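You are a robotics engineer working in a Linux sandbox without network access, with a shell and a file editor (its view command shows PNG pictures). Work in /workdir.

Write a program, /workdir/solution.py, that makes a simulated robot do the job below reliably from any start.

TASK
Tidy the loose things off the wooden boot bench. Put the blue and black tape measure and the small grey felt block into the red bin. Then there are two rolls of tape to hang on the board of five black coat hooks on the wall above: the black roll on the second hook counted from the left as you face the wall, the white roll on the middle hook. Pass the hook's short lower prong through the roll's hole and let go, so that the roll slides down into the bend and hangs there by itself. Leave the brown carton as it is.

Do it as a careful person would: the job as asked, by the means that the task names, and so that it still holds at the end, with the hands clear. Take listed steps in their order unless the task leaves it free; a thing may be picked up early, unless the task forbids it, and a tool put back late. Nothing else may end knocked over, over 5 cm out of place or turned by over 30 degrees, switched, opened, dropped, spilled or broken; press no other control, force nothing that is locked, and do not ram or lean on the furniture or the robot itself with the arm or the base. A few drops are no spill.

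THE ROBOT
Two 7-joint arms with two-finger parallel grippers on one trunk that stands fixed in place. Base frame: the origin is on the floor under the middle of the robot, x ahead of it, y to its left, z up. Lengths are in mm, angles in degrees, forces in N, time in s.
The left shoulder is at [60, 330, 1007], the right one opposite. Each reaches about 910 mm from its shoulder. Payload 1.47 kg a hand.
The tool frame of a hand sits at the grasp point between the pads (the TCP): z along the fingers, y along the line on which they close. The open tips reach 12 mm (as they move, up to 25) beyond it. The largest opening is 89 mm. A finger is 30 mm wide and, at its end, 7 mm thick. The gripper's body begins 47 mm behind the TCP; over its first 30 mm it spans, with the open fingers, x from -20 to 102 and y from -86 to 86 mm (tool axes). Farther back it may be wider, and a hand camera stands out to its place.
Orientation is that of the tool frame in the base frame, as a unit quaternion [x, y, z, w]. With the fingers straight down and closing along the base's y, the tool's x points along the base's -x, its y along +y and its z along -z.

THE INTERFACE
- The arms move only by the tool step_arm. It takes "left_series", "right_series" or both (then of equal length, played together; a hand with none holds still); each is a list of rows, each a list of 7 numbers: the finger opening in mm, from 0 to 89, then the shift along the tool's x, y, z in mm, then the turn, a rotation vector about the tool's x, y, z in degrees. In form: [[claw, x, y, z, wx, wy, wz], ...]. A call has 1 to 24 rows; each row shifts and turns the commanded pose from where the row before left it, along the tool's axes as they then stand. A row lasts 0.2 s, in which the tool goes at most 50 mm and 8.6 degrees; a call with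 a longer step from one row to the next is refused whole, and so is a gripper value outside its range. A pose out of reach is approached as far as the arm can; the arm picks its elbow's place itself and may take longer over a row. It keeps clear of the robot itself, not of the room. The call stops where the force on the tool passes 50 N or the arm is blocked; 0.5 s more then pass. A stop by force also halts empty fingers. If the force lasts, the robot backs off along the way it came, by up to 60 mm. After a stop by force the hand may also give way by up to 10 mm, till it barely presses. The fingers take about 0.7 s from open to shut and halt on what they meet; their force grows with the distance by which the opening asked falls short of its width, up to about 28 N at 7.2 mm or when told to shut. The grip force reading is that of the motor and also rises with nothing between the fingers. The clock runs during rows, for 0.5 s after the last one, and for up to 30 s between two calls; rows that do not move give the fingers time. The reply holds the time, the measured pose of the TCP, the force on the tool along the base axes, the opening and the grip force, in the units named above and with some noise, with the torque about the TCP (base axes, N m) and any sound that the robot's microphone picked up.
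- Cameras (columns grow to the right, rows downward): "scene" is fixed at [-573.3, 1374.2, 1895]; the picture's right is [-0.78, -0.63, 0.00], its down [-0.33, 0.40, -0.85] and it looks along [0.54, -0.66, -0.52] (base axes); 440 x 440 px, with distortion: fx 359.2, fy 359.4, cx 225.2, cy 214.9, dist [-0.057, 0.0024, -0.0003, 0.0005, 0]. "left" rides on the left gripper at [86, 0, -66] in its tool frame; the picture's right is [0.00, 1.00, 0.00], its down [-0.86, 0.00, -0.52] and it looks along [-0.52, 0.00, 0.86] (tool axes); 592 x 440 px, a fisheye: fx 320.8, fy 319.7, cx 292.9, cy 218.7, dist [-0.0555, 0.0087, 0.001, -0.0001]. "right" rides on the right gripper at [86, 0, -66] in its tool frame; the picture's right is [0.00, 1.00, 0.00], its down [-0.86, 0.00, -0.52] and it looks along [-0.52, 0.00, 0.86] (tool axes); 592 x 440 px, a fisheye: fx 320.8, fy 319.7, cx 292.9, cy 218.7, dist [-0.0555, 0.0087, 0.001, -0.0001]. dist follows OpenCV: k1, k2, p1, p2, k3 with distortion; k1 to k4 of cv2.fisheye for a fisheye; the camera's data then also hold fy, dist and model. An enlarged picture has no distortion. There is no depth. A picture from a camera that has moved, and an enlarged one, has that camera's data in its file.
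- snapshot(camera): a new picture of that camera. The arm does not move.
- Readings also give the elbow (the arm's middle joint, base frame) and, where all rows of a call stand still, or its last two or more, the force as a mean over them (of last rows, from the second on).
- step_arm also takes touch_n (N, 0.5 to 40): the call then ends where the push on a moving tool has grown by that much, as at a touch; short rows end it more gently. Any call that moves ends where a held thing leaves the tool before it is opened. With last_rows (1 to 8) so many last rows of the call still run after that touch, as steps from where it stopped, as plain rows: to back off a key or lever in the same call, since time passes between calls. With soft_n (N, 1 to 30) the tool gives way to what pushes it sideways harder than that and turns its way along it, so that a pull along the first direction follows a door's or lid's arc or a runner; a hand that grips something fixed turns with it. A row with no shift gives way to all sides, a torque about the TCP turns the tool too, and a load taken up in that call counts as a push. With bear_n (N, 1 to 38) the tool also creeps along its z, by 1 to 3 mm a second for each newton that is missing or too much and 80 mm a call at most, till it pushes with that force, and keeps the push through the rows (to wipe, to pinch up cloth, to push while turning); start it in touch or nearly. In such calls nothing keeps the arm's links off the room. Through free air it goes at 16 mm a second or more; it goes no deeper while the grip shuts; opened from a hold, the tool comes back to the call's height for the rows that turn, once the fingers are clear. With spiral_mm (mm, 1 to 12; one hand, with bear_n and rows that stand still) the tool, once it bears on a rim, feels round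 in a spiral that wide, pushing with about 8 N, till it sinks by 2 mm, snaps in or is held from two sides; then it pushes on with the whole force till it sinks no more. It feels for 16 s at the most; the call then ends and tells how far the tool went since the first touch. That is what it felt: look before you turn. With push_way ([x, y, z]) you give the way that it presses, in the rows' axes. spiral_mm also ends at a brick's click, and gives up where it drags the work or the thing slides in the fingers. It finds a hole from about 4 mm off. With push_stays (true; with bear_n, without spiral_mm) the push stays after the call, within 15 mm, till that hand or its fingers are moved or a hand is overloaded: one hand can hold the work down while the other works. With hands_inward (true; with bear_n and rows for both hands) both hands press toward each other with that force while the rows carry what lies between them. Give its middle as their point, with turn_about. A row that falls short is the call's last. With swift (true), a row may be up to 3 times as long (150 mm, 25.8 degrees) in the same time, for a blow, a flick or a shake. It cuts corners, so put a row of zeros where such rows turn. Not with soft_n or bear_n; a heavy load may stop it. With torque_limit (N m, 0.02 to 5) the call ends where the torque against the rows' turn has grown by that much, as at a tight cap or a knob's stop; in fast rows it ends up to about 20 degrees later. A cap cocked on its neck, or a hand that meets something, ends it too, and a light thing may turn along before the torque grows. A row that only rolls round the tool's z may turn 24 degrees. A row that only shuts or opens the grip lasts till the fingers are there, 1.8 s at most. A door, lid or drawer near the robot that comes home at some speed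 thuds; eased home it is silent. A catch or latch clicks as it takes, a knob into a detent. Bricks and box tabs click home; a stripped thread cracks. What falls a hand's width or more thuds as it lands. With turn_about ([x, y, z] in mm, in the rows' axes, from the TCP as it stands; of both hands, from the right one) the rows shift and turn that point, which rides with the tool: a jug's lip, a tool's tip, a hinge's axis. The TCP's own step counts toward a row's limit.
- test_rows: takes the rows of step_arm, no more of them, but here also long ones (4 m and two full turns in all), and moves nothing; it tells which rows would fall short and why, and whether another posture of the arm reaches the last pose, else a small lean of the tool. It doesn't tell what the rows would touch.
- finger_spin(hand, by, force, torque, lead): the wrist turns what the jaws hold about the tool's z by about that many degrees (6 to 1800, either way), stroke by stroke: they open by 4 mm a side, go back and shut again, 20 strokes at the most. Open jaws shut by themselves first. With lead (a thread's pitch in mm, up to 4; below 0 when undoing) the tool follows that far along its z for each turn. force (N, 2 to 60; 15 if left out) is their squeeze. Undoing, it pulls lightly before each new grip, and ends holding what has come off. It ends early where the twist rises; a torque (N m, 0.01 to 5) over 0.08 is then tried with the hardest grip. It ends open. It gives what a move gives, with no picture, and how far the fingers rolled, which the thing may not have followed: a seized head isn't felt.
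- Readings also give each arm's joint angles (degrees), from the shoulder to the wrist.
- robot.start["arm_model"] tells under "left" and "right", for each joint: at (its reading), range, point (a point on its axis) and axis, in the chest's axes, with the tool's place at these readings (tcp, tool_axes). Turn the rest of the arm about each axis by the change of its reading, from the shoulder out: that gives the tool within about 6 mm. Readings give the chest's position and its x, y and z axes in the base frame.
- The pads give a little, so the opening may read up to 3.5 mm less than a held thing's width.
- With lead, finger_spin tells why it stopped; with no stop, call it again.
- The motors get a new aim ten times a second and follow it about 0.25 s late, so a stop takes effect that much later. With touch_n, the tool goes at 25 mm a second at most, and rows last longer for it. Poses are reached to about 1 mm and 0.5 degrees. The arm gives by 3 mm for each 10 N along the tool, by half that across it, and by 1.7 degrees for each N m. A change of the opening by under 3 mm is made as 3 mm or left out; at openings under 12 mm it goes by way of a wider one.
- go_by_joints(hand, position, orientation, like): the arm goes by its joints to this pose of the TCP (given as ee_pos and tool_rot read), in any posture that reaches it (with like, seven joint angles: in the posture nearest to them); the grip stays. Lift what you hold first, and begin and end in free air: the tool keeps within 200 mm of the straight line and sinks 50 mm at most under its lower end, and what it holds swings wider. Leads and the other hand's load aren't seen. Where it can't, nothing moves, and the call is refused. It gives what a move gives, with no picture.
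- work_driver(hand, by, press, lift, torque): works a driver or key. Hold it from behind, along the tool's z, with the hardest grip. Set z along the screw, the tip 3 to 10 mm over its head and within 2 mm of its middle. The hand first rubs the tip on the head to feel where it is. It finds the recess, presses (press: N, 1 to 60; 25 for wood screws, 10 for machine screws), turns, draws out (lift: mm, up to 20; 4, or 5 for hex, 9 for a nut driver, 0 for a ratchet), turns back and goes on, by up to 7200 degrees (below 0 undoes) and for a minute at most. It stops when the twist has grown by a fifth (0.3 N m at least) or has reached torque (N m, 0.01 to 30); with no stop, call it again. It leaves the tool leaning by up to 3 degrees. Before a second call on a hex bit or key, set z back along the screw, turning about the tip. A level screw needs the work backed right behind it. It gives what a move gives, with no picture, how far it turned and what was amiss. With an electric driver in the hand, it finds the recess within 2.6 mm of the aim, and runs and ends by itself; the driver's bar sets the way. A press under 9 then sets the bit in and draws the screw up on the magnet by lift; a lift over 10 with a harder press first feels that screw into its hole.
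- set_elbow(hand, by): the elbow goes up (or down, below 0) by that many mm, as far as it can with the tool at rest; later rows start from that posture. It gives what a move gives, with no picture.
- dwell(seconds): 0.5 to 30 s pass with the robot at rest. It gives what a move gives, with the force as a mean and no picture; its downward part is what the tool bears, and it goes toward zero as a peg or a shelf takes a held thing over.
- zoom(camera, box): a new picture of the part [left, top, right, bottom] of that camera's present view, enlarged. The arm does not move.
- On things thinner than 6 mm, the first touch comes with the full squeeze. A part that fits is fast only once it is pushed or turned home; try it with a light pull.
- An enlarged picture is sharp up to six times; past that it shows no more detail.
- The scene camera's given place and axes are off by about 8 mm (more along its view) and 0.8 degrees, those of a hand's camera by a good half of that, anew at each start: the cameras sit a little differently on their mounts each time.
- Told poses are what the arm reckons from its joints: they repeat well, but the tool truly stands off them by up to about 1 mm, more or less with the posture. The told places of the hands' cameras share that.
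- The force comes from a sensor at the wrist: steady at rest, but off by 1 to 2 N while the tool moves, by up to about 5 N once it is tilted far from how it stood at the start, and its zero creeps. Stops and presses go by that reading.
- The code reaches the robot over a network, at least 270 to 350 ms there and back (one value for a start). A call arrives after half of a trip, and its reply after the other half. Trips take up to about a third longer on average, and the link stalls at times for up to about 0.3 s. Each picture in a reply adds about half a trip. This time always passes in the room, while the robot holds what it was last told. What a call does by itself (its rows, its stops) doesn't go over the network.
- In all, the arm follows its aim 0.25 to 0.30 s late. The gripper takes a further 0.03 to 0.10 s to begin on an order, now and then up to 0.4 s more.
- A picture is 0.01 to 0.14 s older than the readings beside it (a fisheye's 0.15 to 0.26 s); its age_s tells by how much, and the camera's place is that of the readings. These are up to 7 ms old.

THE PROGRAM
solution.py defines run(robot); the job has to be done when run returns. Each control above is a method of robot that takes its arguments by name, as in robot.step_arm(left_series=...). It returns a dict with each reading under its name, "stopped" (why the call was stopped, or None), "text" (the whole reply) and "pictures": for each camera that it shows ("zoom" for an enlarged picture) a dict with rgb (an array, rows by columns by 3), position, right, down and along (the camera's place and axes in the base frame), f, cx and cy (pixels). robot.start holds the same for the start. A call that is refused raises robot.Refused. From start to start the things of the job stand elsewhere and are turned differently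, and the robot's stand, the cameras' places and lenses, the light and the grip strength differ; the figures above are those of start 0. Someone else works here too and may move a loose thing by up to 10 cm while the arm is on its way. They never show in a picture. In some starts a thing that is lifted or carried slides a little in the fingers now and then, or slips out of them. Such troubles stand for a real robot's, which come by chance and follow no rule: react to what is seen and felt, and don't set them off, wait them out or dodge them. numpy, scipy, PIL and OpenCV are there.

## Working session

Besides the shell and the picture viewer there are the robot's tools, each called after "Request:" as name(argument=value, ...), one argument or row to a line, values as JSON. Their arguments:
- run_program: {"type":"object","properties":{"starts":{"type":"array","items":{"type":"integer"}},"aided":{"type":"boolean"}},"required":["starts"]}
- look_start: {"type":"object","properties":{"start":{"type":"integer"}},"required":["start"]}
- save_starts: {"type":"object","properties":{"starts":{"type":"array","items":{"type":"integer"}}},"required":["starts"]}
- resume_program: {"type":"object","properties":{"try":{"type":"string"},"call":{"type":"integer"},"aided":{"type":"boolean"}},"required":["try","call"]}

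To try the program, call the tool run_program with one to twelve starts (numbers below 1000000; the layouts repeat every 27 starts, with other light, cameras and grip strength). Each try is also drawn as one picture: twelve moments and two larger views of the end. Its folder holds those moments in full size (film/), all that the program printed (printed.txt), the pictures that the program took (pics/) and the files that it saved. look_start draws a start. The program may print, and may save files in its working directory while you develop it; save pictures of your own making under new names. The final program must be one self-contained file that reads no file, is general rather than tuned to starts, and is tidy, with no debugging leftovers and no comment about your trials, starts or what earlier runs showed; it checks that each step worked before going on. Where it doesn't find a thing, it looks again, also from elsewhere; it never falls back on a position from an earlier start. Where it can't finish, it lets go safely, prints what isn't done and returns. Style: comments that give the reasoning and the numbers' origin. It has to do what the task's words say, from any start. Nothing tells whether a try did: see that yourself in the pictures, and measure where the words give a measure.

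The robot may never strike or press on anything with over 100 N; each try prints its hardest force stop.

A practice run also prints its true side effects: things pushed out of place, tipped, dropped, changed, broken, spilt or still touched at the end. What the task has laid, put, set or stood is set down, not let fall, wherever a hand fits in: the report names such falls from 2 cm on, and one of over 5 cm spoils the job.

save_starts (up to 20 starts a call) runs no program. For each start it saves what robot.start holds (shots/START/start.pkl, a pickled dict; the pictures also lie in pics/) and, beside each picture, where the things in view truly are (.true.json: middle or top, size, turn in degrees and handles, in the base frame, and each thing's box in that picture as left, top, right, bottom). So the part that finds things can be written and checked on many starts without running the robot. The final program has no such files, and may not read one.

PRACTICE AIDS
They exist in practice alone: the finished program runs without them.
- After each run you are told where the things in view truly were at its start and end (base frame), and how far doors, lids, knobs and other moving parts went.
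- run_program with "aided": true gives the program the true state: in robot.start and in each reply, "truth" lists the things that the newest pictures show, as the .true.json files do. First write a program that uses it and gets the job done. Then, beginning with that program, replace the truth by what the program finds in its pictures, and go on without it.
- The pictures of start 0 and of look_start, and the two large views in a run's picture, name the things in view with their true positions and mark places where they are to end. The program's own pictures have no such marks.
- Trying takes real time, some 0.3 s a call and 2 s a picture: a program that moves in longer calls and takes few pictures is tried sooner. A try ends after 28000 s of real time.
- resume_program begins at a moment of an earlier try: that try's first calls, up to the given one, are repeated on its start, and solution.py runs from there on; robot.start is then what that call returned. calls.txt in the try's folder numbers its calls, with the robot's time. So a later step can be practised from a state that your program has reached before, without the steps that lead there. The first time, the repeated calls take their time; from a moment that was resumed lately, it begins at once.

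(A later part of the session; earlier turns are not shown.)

```bash
cd /workdir && cat parts/e0_chain.py parts/e_motion.py
```

```text
# ---------------------------------------------------------------------------------------------- an arm's joints

def apply(matrix, vector):
    return (matrix @ vector[..., None])[..., 0]


def angle_about(axis, a, b):
    return np.degrees(np.arctan2(dot(axis, np.cross(a, b)), dot(a, b) - dot(axis, a) * dot(axis, b)))


def triad(a, b):
    """Axes of which the first lies along `a` and the second toward `b`."""
    normal = unit(np.cross(a, b))
    return np.stack(np.broadcast_arrays(unit(a), np.cross(normal, unit(a)), normal), -1)


def meet(a, cos_a, b, cos_b):
    """The two unit vectors that make given angles with the unit vectors `a` and `b`; NaN where there are none."""
    cos = dot(a, b)
    inside = ((cos_a - cos_b * cos)[..., None] * a + (cos_b - cos_a * cos)[..., None] * b) / (1 - cos ** 2)[..., None]
    across = np.sqrt(1 - dot(inside, inside))[..., None] * unit(np.cross(a, b))
    return np.stack([inside + across, inside - across])


class Chain:
    """The arm model of the robot's description, in the base frame. A posture is an array of seven joint angles."""

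    def __init__(self, start, side):
        model, chest = start["arm_model"][side], frame(np.transpose(start["chest axes"]), start["chest position"])
        self.at, (self.low, self.high) = np.array(model["at"]), np.transpose(model["range"])
        self.points, self.axes = carry(chest, np.array(model["point"])), unit(apply(chest[:3, :3], np.array(model["axis"])))
        self.tool = chest @ frame(np.transpose(model["tool_axes"]), model["tcp"])
        self.shoulder = self.points[1]

    def links(self, postures):
        """How each of the seven links has moved from where the model has it."""
        moves = [frame(turn(axis, angle), np.zeros(3)) for axis, angle in zip(self.axes, np.moveaxis(postures - self.at, -1, 0))]
        return list(itertools.accumulate((shift(*point) @ move @ shift(*-point) for point, move in zip(self.points, moves)), np.matmul))

    def pose(self, postures):
        return self.links(postures)[6] @ self.tool

    @np.errstate(invalid="ignore", divide="ignore")
    def solve(self, pose, spacing=5.0):
        """All postures that reach a pose, for angles of the last joint that are so far apart.

        With that angle given, the wrist's centre is known. Its distance sets the elbow, the right angle between
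        the axes 5 and 6 sets the swing of the elbow, and the rest are the angles of two rotations.
        """
        axes, points = self.axes, self.points
        d7 = np.arange(self.low[6], self.high[6], spacing) - self.at[6]
        link6 = pose @ inverse(self.tool) @ shift(*points[6]) @ spin(axes[6], -d7) @ shift(*-points[6])
        wrist, turned6 = carry(link6, points[4]) - self.shoulder, link6[:, :3, :3]
        upper, fore = (v - axes[3] * (v @ axes[3]) for v in (self.shoulder - points[3], points[4] - points[3]))
        bend = np.degrees(np.arccos((upper @ upper + fore @ fore - dot(wrist, wrist)) / (2 * norm(upper) * norm(fore))))
        d4 = np.sign(angle_about(axes[3], upper, fore)) * bend - angle_about(axes[3], upper, fore)
        elbow = turn(axes[3], d4)
        bent_wrist, bent_axis = points[3] + elbow @ (points[4] - points[3]) - self.shoulder, elbow @ axes[4]
        forearm = meet(unit(wrist), dot(unit(bent_wrist), bent_axis), turned6 @ axes[5], 0)
        turned3 = triad(wrist, forearm) @ np.swapaxes(triad(bent_wrist, bent_axis), -1, -2)
        rest = np.swapaxes(turned3 @ elbow, -1, -2) @ turned6
        d5 = angle_about(axes[4], axes[5], rest @ axes[5])
        d6 = angle_about(axes[5], axes[4], turn(axes[4], -d5) @ rest @ axes[4])
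        upper_arm = turned3 @ axes[2]
        raised = meet(axes[0], upper_arm @ axes[0], axes[1], np.zeros(d5.shape))
        d1, d2 = angle_about(axes[0], raised, upper_arm), angle_about(axes[1], axes[2], raised)
        d3 = angle_about(axes[2], axes[1], turn(axes[1], -d2) @ turn(axes[0], -d1) @ turned3 @ axes[1])
        postures = np.stack(np.broadcast_arrays(d1, d2, d3, d4, d5, d6, d7), -1).reshape(-1, 7) + self.at
        middle = (self.low + self.high) / 2
        postures = (postures - middle + 180) % 360 - 180 + middle
        return postures[self.slack(postures) > 0]

    def slack(self, postures):
        """How far the joints are from their ends, at the least."""
        return np.minimum(postures - self.low, self.high - postures).min(-1)

    def track(self, postures, poses):
        """The postures along some poses that lie close together, if the joints move as little as they can."""
        trail = []
        for pose in poses:
            for _ in range(3):
                links = np.stack(self.links(postures), -3)
                tool = links[..., 6, :, :] @ self.tool
                axes, points = apply(links[..., :3, :3], self.axes), apply(links[..., :3, :3], self.points) + origin(links)
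                rates = np.concatenate([np.cross(axes, origin(tool)[..., None, :] - points) / 300, axes], -1)
                error = np.concatenate([(origin(pose) - origin(tool)) / 300,
                                        np.cross(tool[..., :3, :3], pose[:3, :3], axis=-2).sum(-1) / 2], -1)
                damped = np.swapaxes(rates, -1, -2) @ rates + 1e-4 * np.eye(6)
                postures = postures + np.degrees(rates @ np.linalg.solve(damped, error[..., None]))[..., 0]
            trail.append(postures)
        return np.stack(trail, -2)


# ---------------------------------------------------------------------------------------------- moving an arm

class Arm:
    def __init__(self, robot, side):
        self.robot, self.side = robot, side
        self.read(robot.start)
        self.home, self.home_angles, self.opening = self.pose, self.angles, WIDE_OPEN
        chest = frame(np.transpose(robot.start["chest axes"]), robot.start["chest position"])
        self.shoulder = carry(chest, robot.start["arm_model"][side]["point"][1])
        self.load = None  # what the hand holds: the thing, and its pose in the tool frame
        picture = robot.start["pictures"][side]
        # Most of the first picture is grey wall and floor, which tells the camera's colour cast.
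        colours = picture["rgb"][60:-60, 100:-100].reshape(-1, 3) + 1.0
        self.cast = np.median(colours / colours[:, 1:2], 0)
        self.mount = calibrate(picture, self.pose, self.width, self.cast)

    def read(self, reply):
        self.pose = frame(Rotation.from_quat(reply[f"{self.side}_tool_rot"]).as_matrix(), reply[f"{self.side}_ee_pos"])
        self.width, self.angles = reply[f"{self.side}_gripper_width"], np.array(reply[f"{self.side}_joint angles"])
        self.force = np.array(reply[f"{self.side}_contact_force"])

    def view(self, picture=None):
        """A picture of the hand's camera in which the hand itself is marked as hidden."""
        view = View(picture or self.robot.snapshot(camera=self.side)["pictures"][self.side], self.mount, self.cast)
        for part in (PALM, *finger_parts(self.width)):
            view.hidden |= view.region(carry(self.pose, part), 3)
        return view

    def reaches(self, poses):
        """A quick test for stacks of poses. By the arm model the wrist's centre lies 247 mm behind the TCP and
        76 mm aside, and gets 649 mm from the shoulder at the most. 20 mm of that are kept in hand."""
        shoulder = carry(inverse(poses), self.shoulder)
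        return np.hypot(norm(shoulder[..., :2]) - 76, shoulder[..., 2] + 247) < 629

    def is_out(self):
        return norm(origin(self.pose) - origin(self.home)) > 20

    def rows(self, poses):
        return [[self.opening, *step_between(a, b).tolist()] for a, b in itertools.pairwise([self.pose, *poses])]

    def can_follow(self, path):
        try:
            return "would fall short" not in self.robot.test_rows(**{f"{self.side}_series": self.rows(path)})["text"]
        except self.robot.Refused:
            return False

    def play(self, poses, **options):
        """Run one call. Returns whether it was stopped. Raises if what was held is gone."""
        reply = self.robot.step_arm(**{f"{self.side}_series": self.rows(poses)}, **options)
        self.read(reply)
        if self.load and reply["stopped"]:
            self.rest()  # empty fingers need a moment to shut
        if self.load and self.width < 8:
            thing, self.load = self.load[0], None
            thing.last_place = origin(self.pose)
            raise Slip(f"the {thing.name} slipped out of the fingers")
        return bool(reply["stopped"])

    def follow(self, path, mm=40.0):
        """Move through free air, straight from pose to pose."""
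        poses = np.concatenate([glide(a, b, mm, 7.5) for a, b in itertools.pairwise([self.pose, *path])])
        for part in np.array_split(poses, (len(poses) + 23) // 24):
            if self.play(part):
                raise Setback(f"the {self.side} arm was stopped on its way")
            if norm(origin(self.pose) - origin(part[-1])) > 12 or angle_between(self.pose, part[-1]) > 4:
                raise Setback(f"the {self.side} arm fell short")

    def settle(self, goal):
        """Go to a nearby pose, and take out what is left of the error."""
        for _ in range(2):
            if norm(origin(self.pose) - origin(goal)) > 0.6 or angle_between(self.pose, goal) > 0.4:
                self.follow([goal], mm=20)

    def feel(self, goal, force, mm=5.0):
        """Move slowly till the goal or a touch. Returns whether it touched."""
        poses = glide(self.pose, goal, mm, 2.0)
        return any(self.play(part, touch_n=force) for part in np.array_split(poses, (len(poses) + 23) // 24))

    def grip(self, opening):
        if opening != self.opening:
            self.opening = float(opening)
            self.play([self.pose])

    def rest(self):
        """Wait a moment. Returns the mean force on the tool, which is exact only at rest."""
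        self.read(self.robot.dwell(seconds=0.5))
        return self.force

    def change_posture(self, goal, like=None):
        """Go by the joints. The tool may stray 200 mm from the straight line, so both ends need room."""
        try:
            self.read(self.robot.go_by_joints(hand=self.side, position=origin(goal).tolist(), like=like,
                                              orientation=Rotation.from_matrix(goal[:3, :3]).as_quat().tolist()))
        except self.robot.Refused:
            pass


# ---------------------------------------------------------------------------------------------- choosing ways

def routes(room, arm, start, goal, points):
    """Paths from one pose in free air to another on which `points` (tool frame) stay clear, the plainest first.

    The tool may first draw back from the wall or rise, may swing out along the wall, and may turn early or late.
    It may also turn the long way round, since the wrist can't roll through a full turn; that is told with each path.
    """
    toward, along, turning = room.wall[:3, 0], room.wall[:3, 1], step_between(start, goal)[3:]
    far, options = norm(origin(goal) - origin(start)) > 400, []
    for long_way, (stand_off, rise) in itertools.product((False, True) if norm(turning) > 20 else (False,),
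                                                         ((0, 0), (150, 0), (230, 0), (230, 120), (320, 120))):
        x, _, z = carry(inverse(room.wall), origin(np.array([start, goal]))).T
        first, last = shift(*(np.outer(rise * (z < 400), Z) - np.outer(np.maximum(stand_off + x, 0), toward)).T) @ (start, goal)
        # Thirds of the turn. The long way adds a full roll about the fingers, against the roll that is needed.
        thirds = np.array([1 / 3, 2 / 3])
        turned = (start @ twist(np.outer(thirds, [0, 0, 0, *turning]))
                  @ spin(Z, -360 * np.sign(turning[2]) * thirds * long_way))
        for shares, swing in itertools.product((thirds, (0.7, 0.85), (0.15, 0.3)), (0, 200, -200)) if far else [(thirds, 0)]:
            middle = frame(turned[:, :3, :3], origin(first) + np.outer(shares, origin(last) - origin(first)) + swing * along)
            path = [first, *middle, last, goal] if stand_off else [*middle, goal]
            # The arm is cramped where its wrist passes close over or under the shoulder.
            wrist = carry(np.array([start, *path]), -247 * Z)
            cramped = 280 - norm((np.linspace(wrist[:-1], wrist[1:], 4)[1:, :-1] - arm.shoulder)[..., :2]).min()
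            length = norm(np.diff(origin(np.array([start, *path])), axis=0)).sum()
            if arm.reaches(middle).all():
                options.append((length + 4 * max(cramped, 0) + long_way * 2 * (200 - norm(turning)), long_way, path))
    needed = min(20, room.clearance(carry(np.array([start, goal]), points)).min() - 2)
    for _, long_way, path in sorted(options, key=lambda option: option[0]):
        poses = np.concatenate([glide(a, b, 25, 8) for a, b in itertools.pairwise([start, *path])])
        if room.clearance(carry(poses, points)).min() >= needed:
            yield long_way, path


@dataclass
class Leg:
    """A way through free air to `goal`, followed by straight moves."""
    goal: np.ndarray
    points: np.ndarray
    then: tuple = ()


def connect(room, arm, legs, before=()):
    """A path for each leg, such that the robot finds all of them in reach one after the other; or None."""
    if not legs:
        return []
    leg, tries_left = legs[0], {False: 6, True: 4}
    for long_way, path in routes(room, arm, before[-1] if before else arm.pose, leg.goal, leg.points):
        if not tries_left[long_way]:
            continue
        tries_left[long_way] -= 1
        so_far = [*before, *path, *leg.then]
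        if arm.can_follow(so_far):
            rest = connect(room, arm, legs[1:], so_far)
            if rest is not None:
                return [path, *rest]
            tries_left[long_way] = 0  # another route round the same side would end in much the same posture
    return None


# ---------------------------------------------------------------------------------------------- choosing grasps

HOVER = 115.0   # from this much higher a load passes over the bin (60 mm), even if it has slid down to the tips
MARGIN = 3.5    # the least room that is left between the hand and anything else


@dataclass
class Grasp:
    pose: np.ndarray
    held: np.ndarray  # the thing's pose in the tool frame
    opening: float    # on the way in
    width: float      # what the fingers should read when shut
    cost: float


def above(pose):
    return shift(z=HOVER) @ pose


def usable_grasps(room, thing, base, hands, costs, opening, width):
    """Those poses of the hand, given in the frame `base`, in which it has room; little room costs extra."""
    poses = base @ hands
    room_left = room.clearance(carry(poses, hand_points(opening, width)), ignore=thing, bench=3)
    return [Grasp(pose, inverse(hand), opening, width, cost + 3 * max(15 - left, 0))
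            for pose, hand, cost, left in zip(poses, hands, costs, room_left) if left >= MARGIN]


def block_grasps(room, thing):
    """Grasps across the width or, if need be, the length. The hand may lean about the line of closing."""
    length, width, height = thing.shape.size
    grasps = []
    for across, along, yaws, price in ((width, length, (0, 180), 0), (length, width, (90, 270), 25)):
        yaw, lean, slide = grid(yaws, (-20, -10, 0, 10, 20, 30, 38, 45, 52), np.array((0, -0.15, 0.15)) * along)
        # The point 14 mm up the pads goes over the middle, as low as half the height or as the pads' corners allow.
        lowest = 4 + 14 * np.cos(np.radians(lean)) + 16 * np.abs(np.sin(np.radians(lean)))
        hands = (spin(Z, yaw) @ shift(slide, 0, np.maximum(height / 2, lowest)) @ spin(Y, -lean) @ DOWN
                 @ shift(z=14 - tip_reach(across)))
        costs = price + 0.6 * np.abs(lean) + np.abs(slide)
        for play, surcharge in ((22, 0), (12, 15)):
            grasps += usable_grasps(room, thing, thing.pose, hands, costs + surcharge,
                                    min(across + play, WIDE_OPEN), across)
    return grasps


def roll_grasps(room, thing):
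    """Grasps on the roll's wall, left or right of the hole, with the camera over the part that will hang on the prong.

    Leaning by 30 degrees, the hand is level at the hook, and its camera looks straight along the roll's axis.
    The flat pad bridges the inside of the curve, so the 18 mm wall reads as 25 mm with its middle at 43 mm.
    """
    yaw, lean, side = grid(np.arange(-90, 91, 15), (30, 38, 45), (1, -1))
    base = frame(room.wall[:3, :3], origin(thing.pose)) @ spin(Z, yaw)
    hands = shift(0, 43 * side, 28.5) @ spin(Y, -lean) @ DOWN @ shift(z=-5)
    return usable_grasps(room, thing, base, hands, 0.3 * np.abs(yaw) + 3 * (lean - 30), 50.0, 25.0)


def bin_spots(tray, thing, waiting):
    """Poses for a thing on the bin's floor, with costs. If another is waiting, it goes to the far end."""
    x, y, yaw = grid(np.arange(-45, 46, 15), np.arange(-72, 73, 12), np.arange(0, 360, 15))
    poses = tray.pose @ shift(x, y, BIN_FLOOR) @ spin(Z, yaw)
    if waiting is None or waiting.pose is None:
        return poses, 0.1 * np.hypot(x, y)
    return poses, 0.1 * np.abs(x) - 0.8 * np.abs(y) - 0.1 * norm(origin(poses) - origin(waiting.pose))


def bench_spots(room, thing, source, near):
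    """Poses on the bench with plenty of room about them, between two points; the nearer the second, the cheaper."""
    ends = carry(inverse(room.wall), np.array([source, near]))[:, 1]
    x, y, yaw = grid(np.arange(-280, -100, 35), np.arange(ends.min() - 60, ends.max() + 61, 30), np.arange(0, 360, 30))
    poses = room.wall @ shift(x, y) @ spin(Z, yaw)
    free = room.clearance(origin(poses)[:, None] + 5 * Z, ignore=thing, bench=0) > norm(np.array(thing.shape.size[:2])) / 2 + 20
    return poses[free], 0.3 * norm(origin(poses[free]) - near)


def set_down_poses(room, arm, thing, held, opening, start, spots):
    """Tool poses that put a thing on one of the spots and leave room to open the fingers, the best first."""
    poses, costs = spots[0] @ inverse(held), spots[1]
    costs = costs + 0.25 * angle_between(poses, start)
    order = np.argsort(costs)
    order = order[(arm.reaches(poses) & arm.reaches(above(poses)))[order]]
    # The thing itself gets 5 mm more room than the hand, since it may sit a little differently in the fingers.
    order = order[room.clearance(carry(spots[0][order], thing.shape.points()), ignore=thing, bench=-1) > MARGIN + 5]
    for batch in np.array_split(order, len(order) // 60 + 1):
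        if len(batch):
            left = room.clearance(carry(poses[batch], hand_points(opening)), ignore=thing, bench=1)
            for k in np.argsort(costs[batch] + 3 * np.maximum(15 - left, 0)):
                if left[k] >= MARGIN:
                    yield poses[batch[k]]
```

```bash
cd /workdir && cat parts/f_job.py
```

```text
# ---------------------------------------------------------------------------------------------- the job

class Job:
    def __init__(self, robot):
        self.robot = robot
        self.arms = [Arm(robot, side) for side in ("left", "right")]
        self.bin = Thing("red bin", "red", [BIN])
        self.black, self.white = Thing("black roll", "black", [ROLL]), Thing("white roll", "white", [ROLL])
        self.measure = Thing("tape measure", "blue and black", tape_measure_shapes())
        self.block = Thing("felt block", "grey", block_shapes())
        # They are sought in this order, so that a roll or the carton's label isn't taken for something smaller.
        self.room = Room(things=[self.bin, Thing("carton", "brown", [CARTON]), self.black, self.white,
                                 self.measure, self.block])
        self.hung = []
        self.tried = []  # the grasps that were used in the present step

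    # ------------------------------------------------------------------ looking at the bench

    def update(self, view, held=None):
        """Take in what a view shows of the bench. Returns the things that it shows."""
        room = self.room
        # The wall's direction is known best from afar, its distance from close by.
        room.wall = refit_wall(view, room.wall, 0.1)[0]
        on_bench, seen = bench_region(view, room), []
        for thing in room.things:
            found = None if thing is held or thing in self.hung else locate(view, room.wall, on_bench, thing, self.bin)
            if not found:
                continue
            seen.append(thing)
            shape, pose, in_view = found
            distance = norm(origin(pose) - view.eye) / in_view ** 2  # a partial view counts as a distant one
            moved = thing.pose is None or norm(origin(pose) - origin(thing.pose)) > 0.04 * distance
            if moved or distance < max(thing.seen_from, 330):
                thing.shape, thing.pose, thing.seen_from, thing.last_place = shape, pose, distance, origin(pose)
            if shape is ROLL or shape is CARTON:
                view.hidden |= view.region(carry(pose, shape.points()))
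        return seen

    def look(self, arm):
        view = arm.view()
        if arm.load:
            thing, held = arm.load
            view.hidden |= view.region(carry(arm.pose @ held, thing.shape.points()), 12)
        return self.update(view, arm.load and arm.load[0])

    def first_look(self):
        views = [arm.view(self.robot.start["pictures"][arm.side]) for arm in self.arms]
        self.room.wall = find_wall(views)
        for yaw in (45, -45):  # no bench in view: turn the cameras to the sides, where they stand
            if self.room.wall is None:
                for arm in self.arms:
                    arm.change_posture(arm.home @ spin(Z, yaw))
                    views.append(arm.view())
                self.room.wall = find_wall(views)
        if self.room.wall is None:
            raise Setback("the bench was not found")
        for view in views:
            self.update(view)

    def search(self, thing):
        """Look for a thing from higher up: first where it was seen last, then all along the bench."""
        wall, last = self.room.wall, thing.last_place
        stations = [(arm, carry(inverse(wall), arm.shoulder)[1] + aside, 400)
                    for aside in (0, -280, 280) for arm in self.arms]
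        if last is not None:
            arm = min(self.arms, key=lambda arm: norm(arm.shoulder - last) - 150 * arm.is_out())
            along = carry(inverse(wall), last)[1]
            stations = [(arm, along, 260), (arm, along + 90, 330), (arm, along - 90, 330), *stations]
        for arm, along, height in stations:
            # Leaning by 30 degrees, the camera looks straight down at the middle of the bench.
            along = np.clip(along, *self.room.bench_ends())
            poses = wall @ shift(np.array([-230, -290, -350]), along, height) @ spin(Y, -30) @ DOWN
            poses = poses[arm.reaches(poses)]
            if len(poses):
                self.make_way_for(arm)
            if any(self.travel(arm, pose) for pose in poses):
                arm.grip(WIDE_OPEN)  # shut fingers would hide the middle of the picture
                if thing in self.look(arm):
                    return
        thing.pose = None
        raise Setback(f"the {thing.name} was not found")

    # ------------------------------------------------------------------ getting about

    def make_way_for(self, arm):
        for other in self.arms:
            if other is not arm and other.is_out():
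                self.park(other)

    def travel(self, arm, goal, then=()):
        """Go to a pose in free air, if there is a way that also lets the straight moves `then` follow.

        Returns whether there was.
        """
        load = carry(arm.load[1], arm.load[0].shape.points()) if arm.load else np.empty((0, 3))
        ways = connect(self.room, arm, [Leg(goal, np.vstack([hand_points(arm.width), load]), then)])
        if ways:
            arm.follow(ways[0], 30 if arm.load else 45)
        return bool(ways)

    def park(self, arm):
        """Back to the starting pose, and to the starting posture, since long moves wind the joints up.

        The posture is changed by the joints, 340 mm off the wall: the hand is 112 mm wide and may stray by 200 mm.
        """
        def off_the_wall(pose):
            x, y, z = carry(inverse(self.room.wall), origin(pose))
            return frame(pose[:3, :3], carry(self.room.wall, (min(x, -340), y, max(z, 450))))

        if np.abs(arm.angles - arm.home_angles).max() < 10:
            return
        roomy = off_the_wall(arm.home)
        if self.travel(arm, roomy) or self.travel(arm, off_the_wall(arm.pose)):
            arm.change_posture(roomy, arm.home_angles.tolist())
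        self.travel(arm, arm.home)

    def park_both(self):
        for arm in self.arms:
            self.park(arm)

    # ------------------------------------------------------------------ picking up and setting down

    def plan(self, thing, target, deliveries):
        """An arm, a grasp and the way there, with which the thing can be taken and also delivered; or None.

        deliveries(arm, grasp) yields the legs that would deliver it near the point `target`.
        """
        grasps = (roll_grasps if thing.shape is ROLL else block_grasps)(self.room, thing)
        for grasp in grasps:  # after a setback another grasp gets its chance
            grasp.cost += 30 * sum(np.allclose(grasp.held, other.held) for other in self.tried)
        for arm in sorted(self.arms, key=lambda arm: norm(arm.shoulder - origin(thing.pose))
                          + norm(arm.shoulder - target) - 150 * arm.is_out()):
            # Turning the hand costs too, so that a choice stands after a closer look unless it has become worse.
            options = sorted((grasp for grasp in grasps if arm.reaches(grasp.pose) and arm.reaches(above(grasp.pose))),
                             key=lambda grasp: grasp.cost + 0.15 * angle_between(arm.pose, grasp.pose))
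            trials = ((grasp, leg) for grasp in options for leg in itertools.islice(deliveries(arm, grasp), 2))
            for grasp, leg in itertools.islice(trials, 24):
                self.make_way_for(arm)
                fetch = Leg(above(grasp.pose), hand_points(grasp.opening), (grasp.pose, above(grasp.pose)))
                ways = connect(self.room, arm, [fetch, leg])
                if ways:
                    return arm, grasp, ways[0]
        return None

    def take(self, thing, make_plan):
        """Pick a thing up. It may have been moved meanwhile, so the hand goes down only right after a look
        from straight above has confirmed the plan. Returns the arm."""
        confirmed = False
        for _ in range(7):
            if thing.pose is None:
                self.search(thing)
            plan = make_plan()
            if plan is None:
                raise Setback(f"no way was found to take the {thing.name} where it belongs")
            arm, grasp, approach = plan
            goal = above(grasp.pose)
            ready = confirmed and norm(origin(goal) - origin(arm.pose)) < 30 and angle_between(goal, arm.pose) < 16
            arm.grip(min(arm.opening, grasp.opening))  # the narrower opening is the safer one on the way
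            arm.follow([goal] if ready else approach, 45)
            arm.grip(grasp.opening)
            if ready:
                break
            confirmed = thing in self.look(arm)
            if not confirmed:
                self.search(thing)
        else:
            raise Setback(f"the looks at the {thing.name} did not agree")
        self.tried.append(grasp)
        arm.settle(goal)
        if arm.feel(grasp.pose, 4) and origin(arm.pose)[2] > origin(grasp.pose)[2] + 3:
            raise Setback(f"the hand touched something on its way down to the {thing.name}")
        arm.grip(0)
        if abs(arm.width - grasp.width) > 7:
            width = arm.width
            arm.grip(grasp.opening)
            raise Setback(f"the fingers shut to {width:.0f} mm on the {thing.name}")
        arm.load, thing.pose = (thing, grasp.held), None
        arm.follow([goal], 15)
        return arm

    def set_down_legs(self, arm, thing, held, width, start, spots):
        """Legs that end with the thing standing on one of the spots, the best first."""
        points = np.vstack([hand_points(width), carry(held, thing.shape.points())])
        for pose in set_down_poses(self.room, arm, thing, held, min(width + 10, WIDE_OPEN), start, spots):
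            yield Leg(above(pose), points, (pose, above(pose)))

    def set_down(self, arm, spots):
        """Put what the hand holds on the best of spots(), as they are after a look from close by."""
        thing, held = arm.load
        for _ in range(4):
            self.look(arm)
            start = arm.pose
            legs = itertools.islice(self.set_down_legs(arm, thing, held, arm.width, start, spots()), 12)
            leg = next((leg for leg in legs if self.travel(arm, leg.goal, leg.then)), None)
            if leg is None:
                raise Setback(f"no place was found for the {thing.name}")
            if norm(origin(leg.goal) - origin(start)) < 60:
                break
        arm.settle(leg.goal)
        # The thing may have slid down between the pads, so it is the touch that tells where it stands.
        touched = arm.feel(shift(z=-12) @ leg.then[0], 3)
        early = origin(arm.pose)[2] - origin(leg.then[0])[2]
        if not touched or early > 50:
            raise Setback(f"the {thing.name} did not come to stand where it should")
        arm.load, thing.pose, thing.seen_from = None, leg.then[0] @ held, np.inf
        thing.last_place = origin(thing.pose)
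        arm.grip(min(arm.width + 10, WIDE_OPEN))
        arm.follow([leg.goal], 25)

    def move(self, thing, target, spots):
        """Take a thing to one of spots(). Returns False, with nothing moved, if no arm can do that."""
        def make_plan():
            choice = spots()
            return self.plan(thing, target, lambda arm, grasp: self.set_down_legs(
                arm, thing, grasp.held, grasp.width, grasp.pose, choice))
        if make_plan() is None:
            return False
        arm = self.take(thing, make_plan)
        self.set_down(arm, spots)
        if thing not in self.look(arm):
            self.search(thing)
        return True

    def stow(self, thing, waiting):
        """Put a thing into the bin; by way of a nearer spot on the bench, if no arm and grasp serve at both ends."""
        for _ in range(3):
            for needed in (self.bin, thing):
                if needed.pose is None:
                    self.search(needed)
            source, target = origin(thing.pose), origin(self.bin.pose)
            self.move(thing, target, lambda: bin_spots(self.bin, thing, waiting))
            if self.bin.covers(origin(thing.pose)):
                return
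            if not self.move(thing, source, lambda: bench_spots(self.room, thing, source, target)):
                break
        raise Setback(f"the {thing.name} could not be brought to the bin")

    # ------------------------------------------------------------------ the rolls

    def find_hooks(self):
        """Look at the wall from in front of the rolls, then from further along it, till all five hooks show."""
        wall = self.room.wall
        rolls = [carry(inverse(wall), origin(roll.pose))[1] for roll in (self.black, self.white) if roll.pose is not None]
        middle = np.mean(rolls) - 60 if rolls else carry(inverse(wall), self.arms[0].shoulder + self.arms[1].shoulder)[1] / 2
        places = [middle, middle - 300, middle + 300]
        for _ in range(5):
            if not places:
                break
            along = places.pop(0)
            poses = wall @ shift(np.array([-330, -280, -400]), along, 920) @ spin(Y, -115) @ DOWN
            arm = min(self.arms, key=lambda arm: norm(arm.shoulder - origin(poses[0])))
            self.make_way_for(arm)
            if not any(self.travel(arm, pose) for pose in poses[arm.reaches(poses)]):
                continue
            rack, hooks = find_rack(arm.view(), wall)
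            if hooks == 5:
                self.room.rack = rack
                return
            if rack is not None:
                places.insert(0, carry(inverse(wall), origin(rack))[1])
        raise Setback("the five hooks were not found")

    def hanging_legs(self, arm, held, hook):
        """The leg to the pose from which the camera sees the hook over the roll's rim, if the hand has room there."""
        poses = np.array([threading_pose(hook, SIGHTING, SIGHTING_LIFT), threading_pose(hook, READY),
                          threading_pose(hook, HOME + 4)]) @ inverse(held)
        hand = carry(poses[-1], hand_points(RELEASE))
        if arm.reaches(poses).all() and all(other.distance(hand).min() > 10 for other in self.hung):
            yield Leg(poses[0], np.vstack([hand_points(25), carry(held, ROLL.points())]), tuple(poses[1:]))

    def measure_grip(self, arm):
        """Take a picture and find in it how the roll sits in the fingers: it can pivot there, and slide out."""
        (roll, held), view = arm.load, arm.view()
        pivot, slide = grid(np.arange(-45, 46, 3), np.arange(-24, 25, 2))
        pose, support = refit_roll(view, arm.pose @ spin(Y, pivot) @ held @ shift(z=slide))
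        if support < 0.3:
            raise Setback(f"the {roll.name} could not be made out in the fingers")
        arm.load = roll, inverse(arm.pose) @ pose
        for ring in (pose, *(other.pose for other in self.hung)):
            view.hidden |= view.region(carry(ring, ROLL.hull), 4)
        return view

    def aim(self, arm, number):
        """Line the roll up with the gap. Roll and hooks are measured in one picture, so the camera's error cancels."""
        for doubt in (8, 4, 4, 4, 4):
            rack, shares = refit_rack(self.measure_grip(arm), self.room.rack, doubt)
            if shares.sum() < 1:
                self.room.rack = None
                raise Setback("the hooks could not be made out from close by")
            self.room.rack, hook, (roll, held) = rack, hook_pose(rack, number), arm.load
            for degrees in (0, 12, -12, 24, -24):  # the hand may go round the roll's axis, if that suits the arm
                arm.load = roll, held @ spin(Z, degrees)
                goal, end = (threading_pose(hook, depth) @ inverse(arm.load[1]) for depth in (READY, HOME + 4))
                if arm.can_follow([goal, end]):
                    break
            else:
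                raise Setback("the hook is out of reach, as the roll now sits in the fingers")
            lined_up = norm(origin(goal) - origin(arm.pose)) < 2 and angle_between(goal, arm.pose) < 2
            arm.settle(goal)
            if lined_up:
                return hook
        raise Setback("the roll could not be lined up with the hook")

    def thread(self, arm, hook):
        """Slide the roll onto the lower prong. Returns whether a picture shows it far enough on.

        Forces are exact only at rest, and from about 6 N the roll pivots in the fingers. So it goes in steps too
        short to build up that force, and after each step it gives way to what it touches.
        """
        to_tool, axes, free = inverse(arm.load[1]), threading_pose(hook, 0)[:3, :3], arm.rest()
        depth, lift, aside = NEAR, 0.0, 0.0
        if arm.feel(threading_pose(hook, depth) @ to_tool, 4):
            return False
        for _ in range(45):
            up, left, back = push = (arm.rest() - free) @ axes
            touching = norm(push) > 1.0
            if depth >= (SECURE + 2 if touching else HOME) or abs(lift) > 6:
                break
            if touching:  # the upper prong pushes down; anything else is the lower prong's tip
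                lift += -0.7 if up < -0.3 * norm(push) else 0.7
                aside += 0.7 * left / norm(push)
                depth -= 1.5 * (back > 1.5)
            else:
                depth += 2.5
            arm.play([threading_pose(hook, depth, lift, aside) @ to_tool])
        self.measure_grip(arm)
        top = carry(inverse(threading_pose(hook, 0)) @ arm.pose @ arm.load[1], np.array([47.0, 0, 0]))
        return -top[2] >= SECURE and abs(top[0] - 47) < 8

    def hangs(self, view, roll, number):
        """Whether a view shows a roll at rest on the lower prong of its hook."""
        resting = hanging_pose(hook_pose(self.room.rack, number))
        pose, support = refit_roll(view, resting @ shift(*grid(*[np.arange(-9, 10, 3)] * 3)))
        return support > 0.3 and norm(carry(inverse(resting) @ pose, np.array([47.0, 0, 20])) - (47, 0, 20)) < 10

    def hang(self, roll, number):
        if self.room.rack is None:
            self.find_hooks()
        self.park_both()
        hook = hook_pose(self.room.rack, number)
        arm = self.take(roll, lambda: self.plan(roll, origin(hook),
                                                lambda arm, grasp: self.hanging_legs(arm, grasp.held, hook)))
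        if not any(self.travel(arm, leg.goal, leg.then) for leg in self.hanging_legs(arm, arm.load[1], hook)):
            raise Setback(f"no way was found to bring the {roll.name} to its hook")
        lookout = arm.pose
        try:
            for _ in range(3):
                if self.thread(arm, self.aim(arm, number)):
                    break
                self.back_off(arm)
            else:
                raise Setback(f"the {roll.name} did not go over the prong")
            arm.load = None
            arm.grip(arm.width + 10)  # in two stages, so that it sinks between the pads instead of dropping
            arm.grip(RELEASE)
        except Setback:
            if arm.load:  # if it slipped out instead, it may have landed on the prong
                raise
        self.back_off(arm)
        arm.follow([lookout], 25)
        arm.grip(WIDE_OPEN)
        if not self.hangs(arm.view(), roll, number):
            raise Setback(f"the {roll.name} does not hang on its hook")
        roll.pose = hanging_pose(hook_pose(self.room.rack, number))
        self.hung.append(roll)

    # ------------------------------------------------------------------ setbacks

    def back_off(self, arm):
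        """Get a hand clear: up from the bench, or back from the hooks the way it came in."""
        wall = self.room.wall
        x, _, z = carry(inverse(wall), origin(arm.pose))
        if z < HOVER:
            arm.follow([shift(z=HOVER + 25 - z) @ arm.pose], 20)
        elif z > 750 and x > -140:
            way = threading_pose(wall, 0)[:3, 2] if arm.load else -arm.pose[:3, 2]
            arm.follow([shift(*way * (140 + x) / abs(way @ wall[:3, 0])) @ arm.pose], 6)

    def recover(self):
        """Get both hands clear and empty: what is still held is set down on the bench."""
        for arm in self.arms if self.room.wall is not None else ():
            self.back_off(arm)
            if arm.load:
                thing, here = arm.load[0], origin(arm.pose)
                self.set_down(arm, lambda: bench_spots(self.room, thing, here, here))

    def attempt(self, step, tries=7):
        """Try a step till it works, each time with clear and empty hands. Returns whether it did."""
        self.tried, afresh = [], False
        for _ in range(tries):
            try:
                self.recover()
                if afresh:
                    self.park_both()
                step()
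                return True
            except Setback as setback:
                print(f"Setback: {setback}.")
                afresh = not isinstance(setback, Slip)  # a slip is no fault of the arm's posture
        return False


def run(robot):
    job = Job(robot)
    if not job.attempt(job.first_look, tries=1):
        print("Not done: nothing was touched.")
        return
    steps = {"the tape measure into the bin": lambda: job.stow(job.measure, job.block),
             "the felt block into the bin": lambda: job.stow(job.block, None),
             "the black roll onto the second hook": lambda: job.hang(job.black, 2),
             "the white roll onto the middle hook": lambda: job.hang(job.white, 3),
             "the hands clear and empty": job.park_both}
    missing = [name for name, step in steps.items() if not job.attempt(step)]
    print("Not done: " + "; ".join(missing) + "." if missing else "Done.")
```

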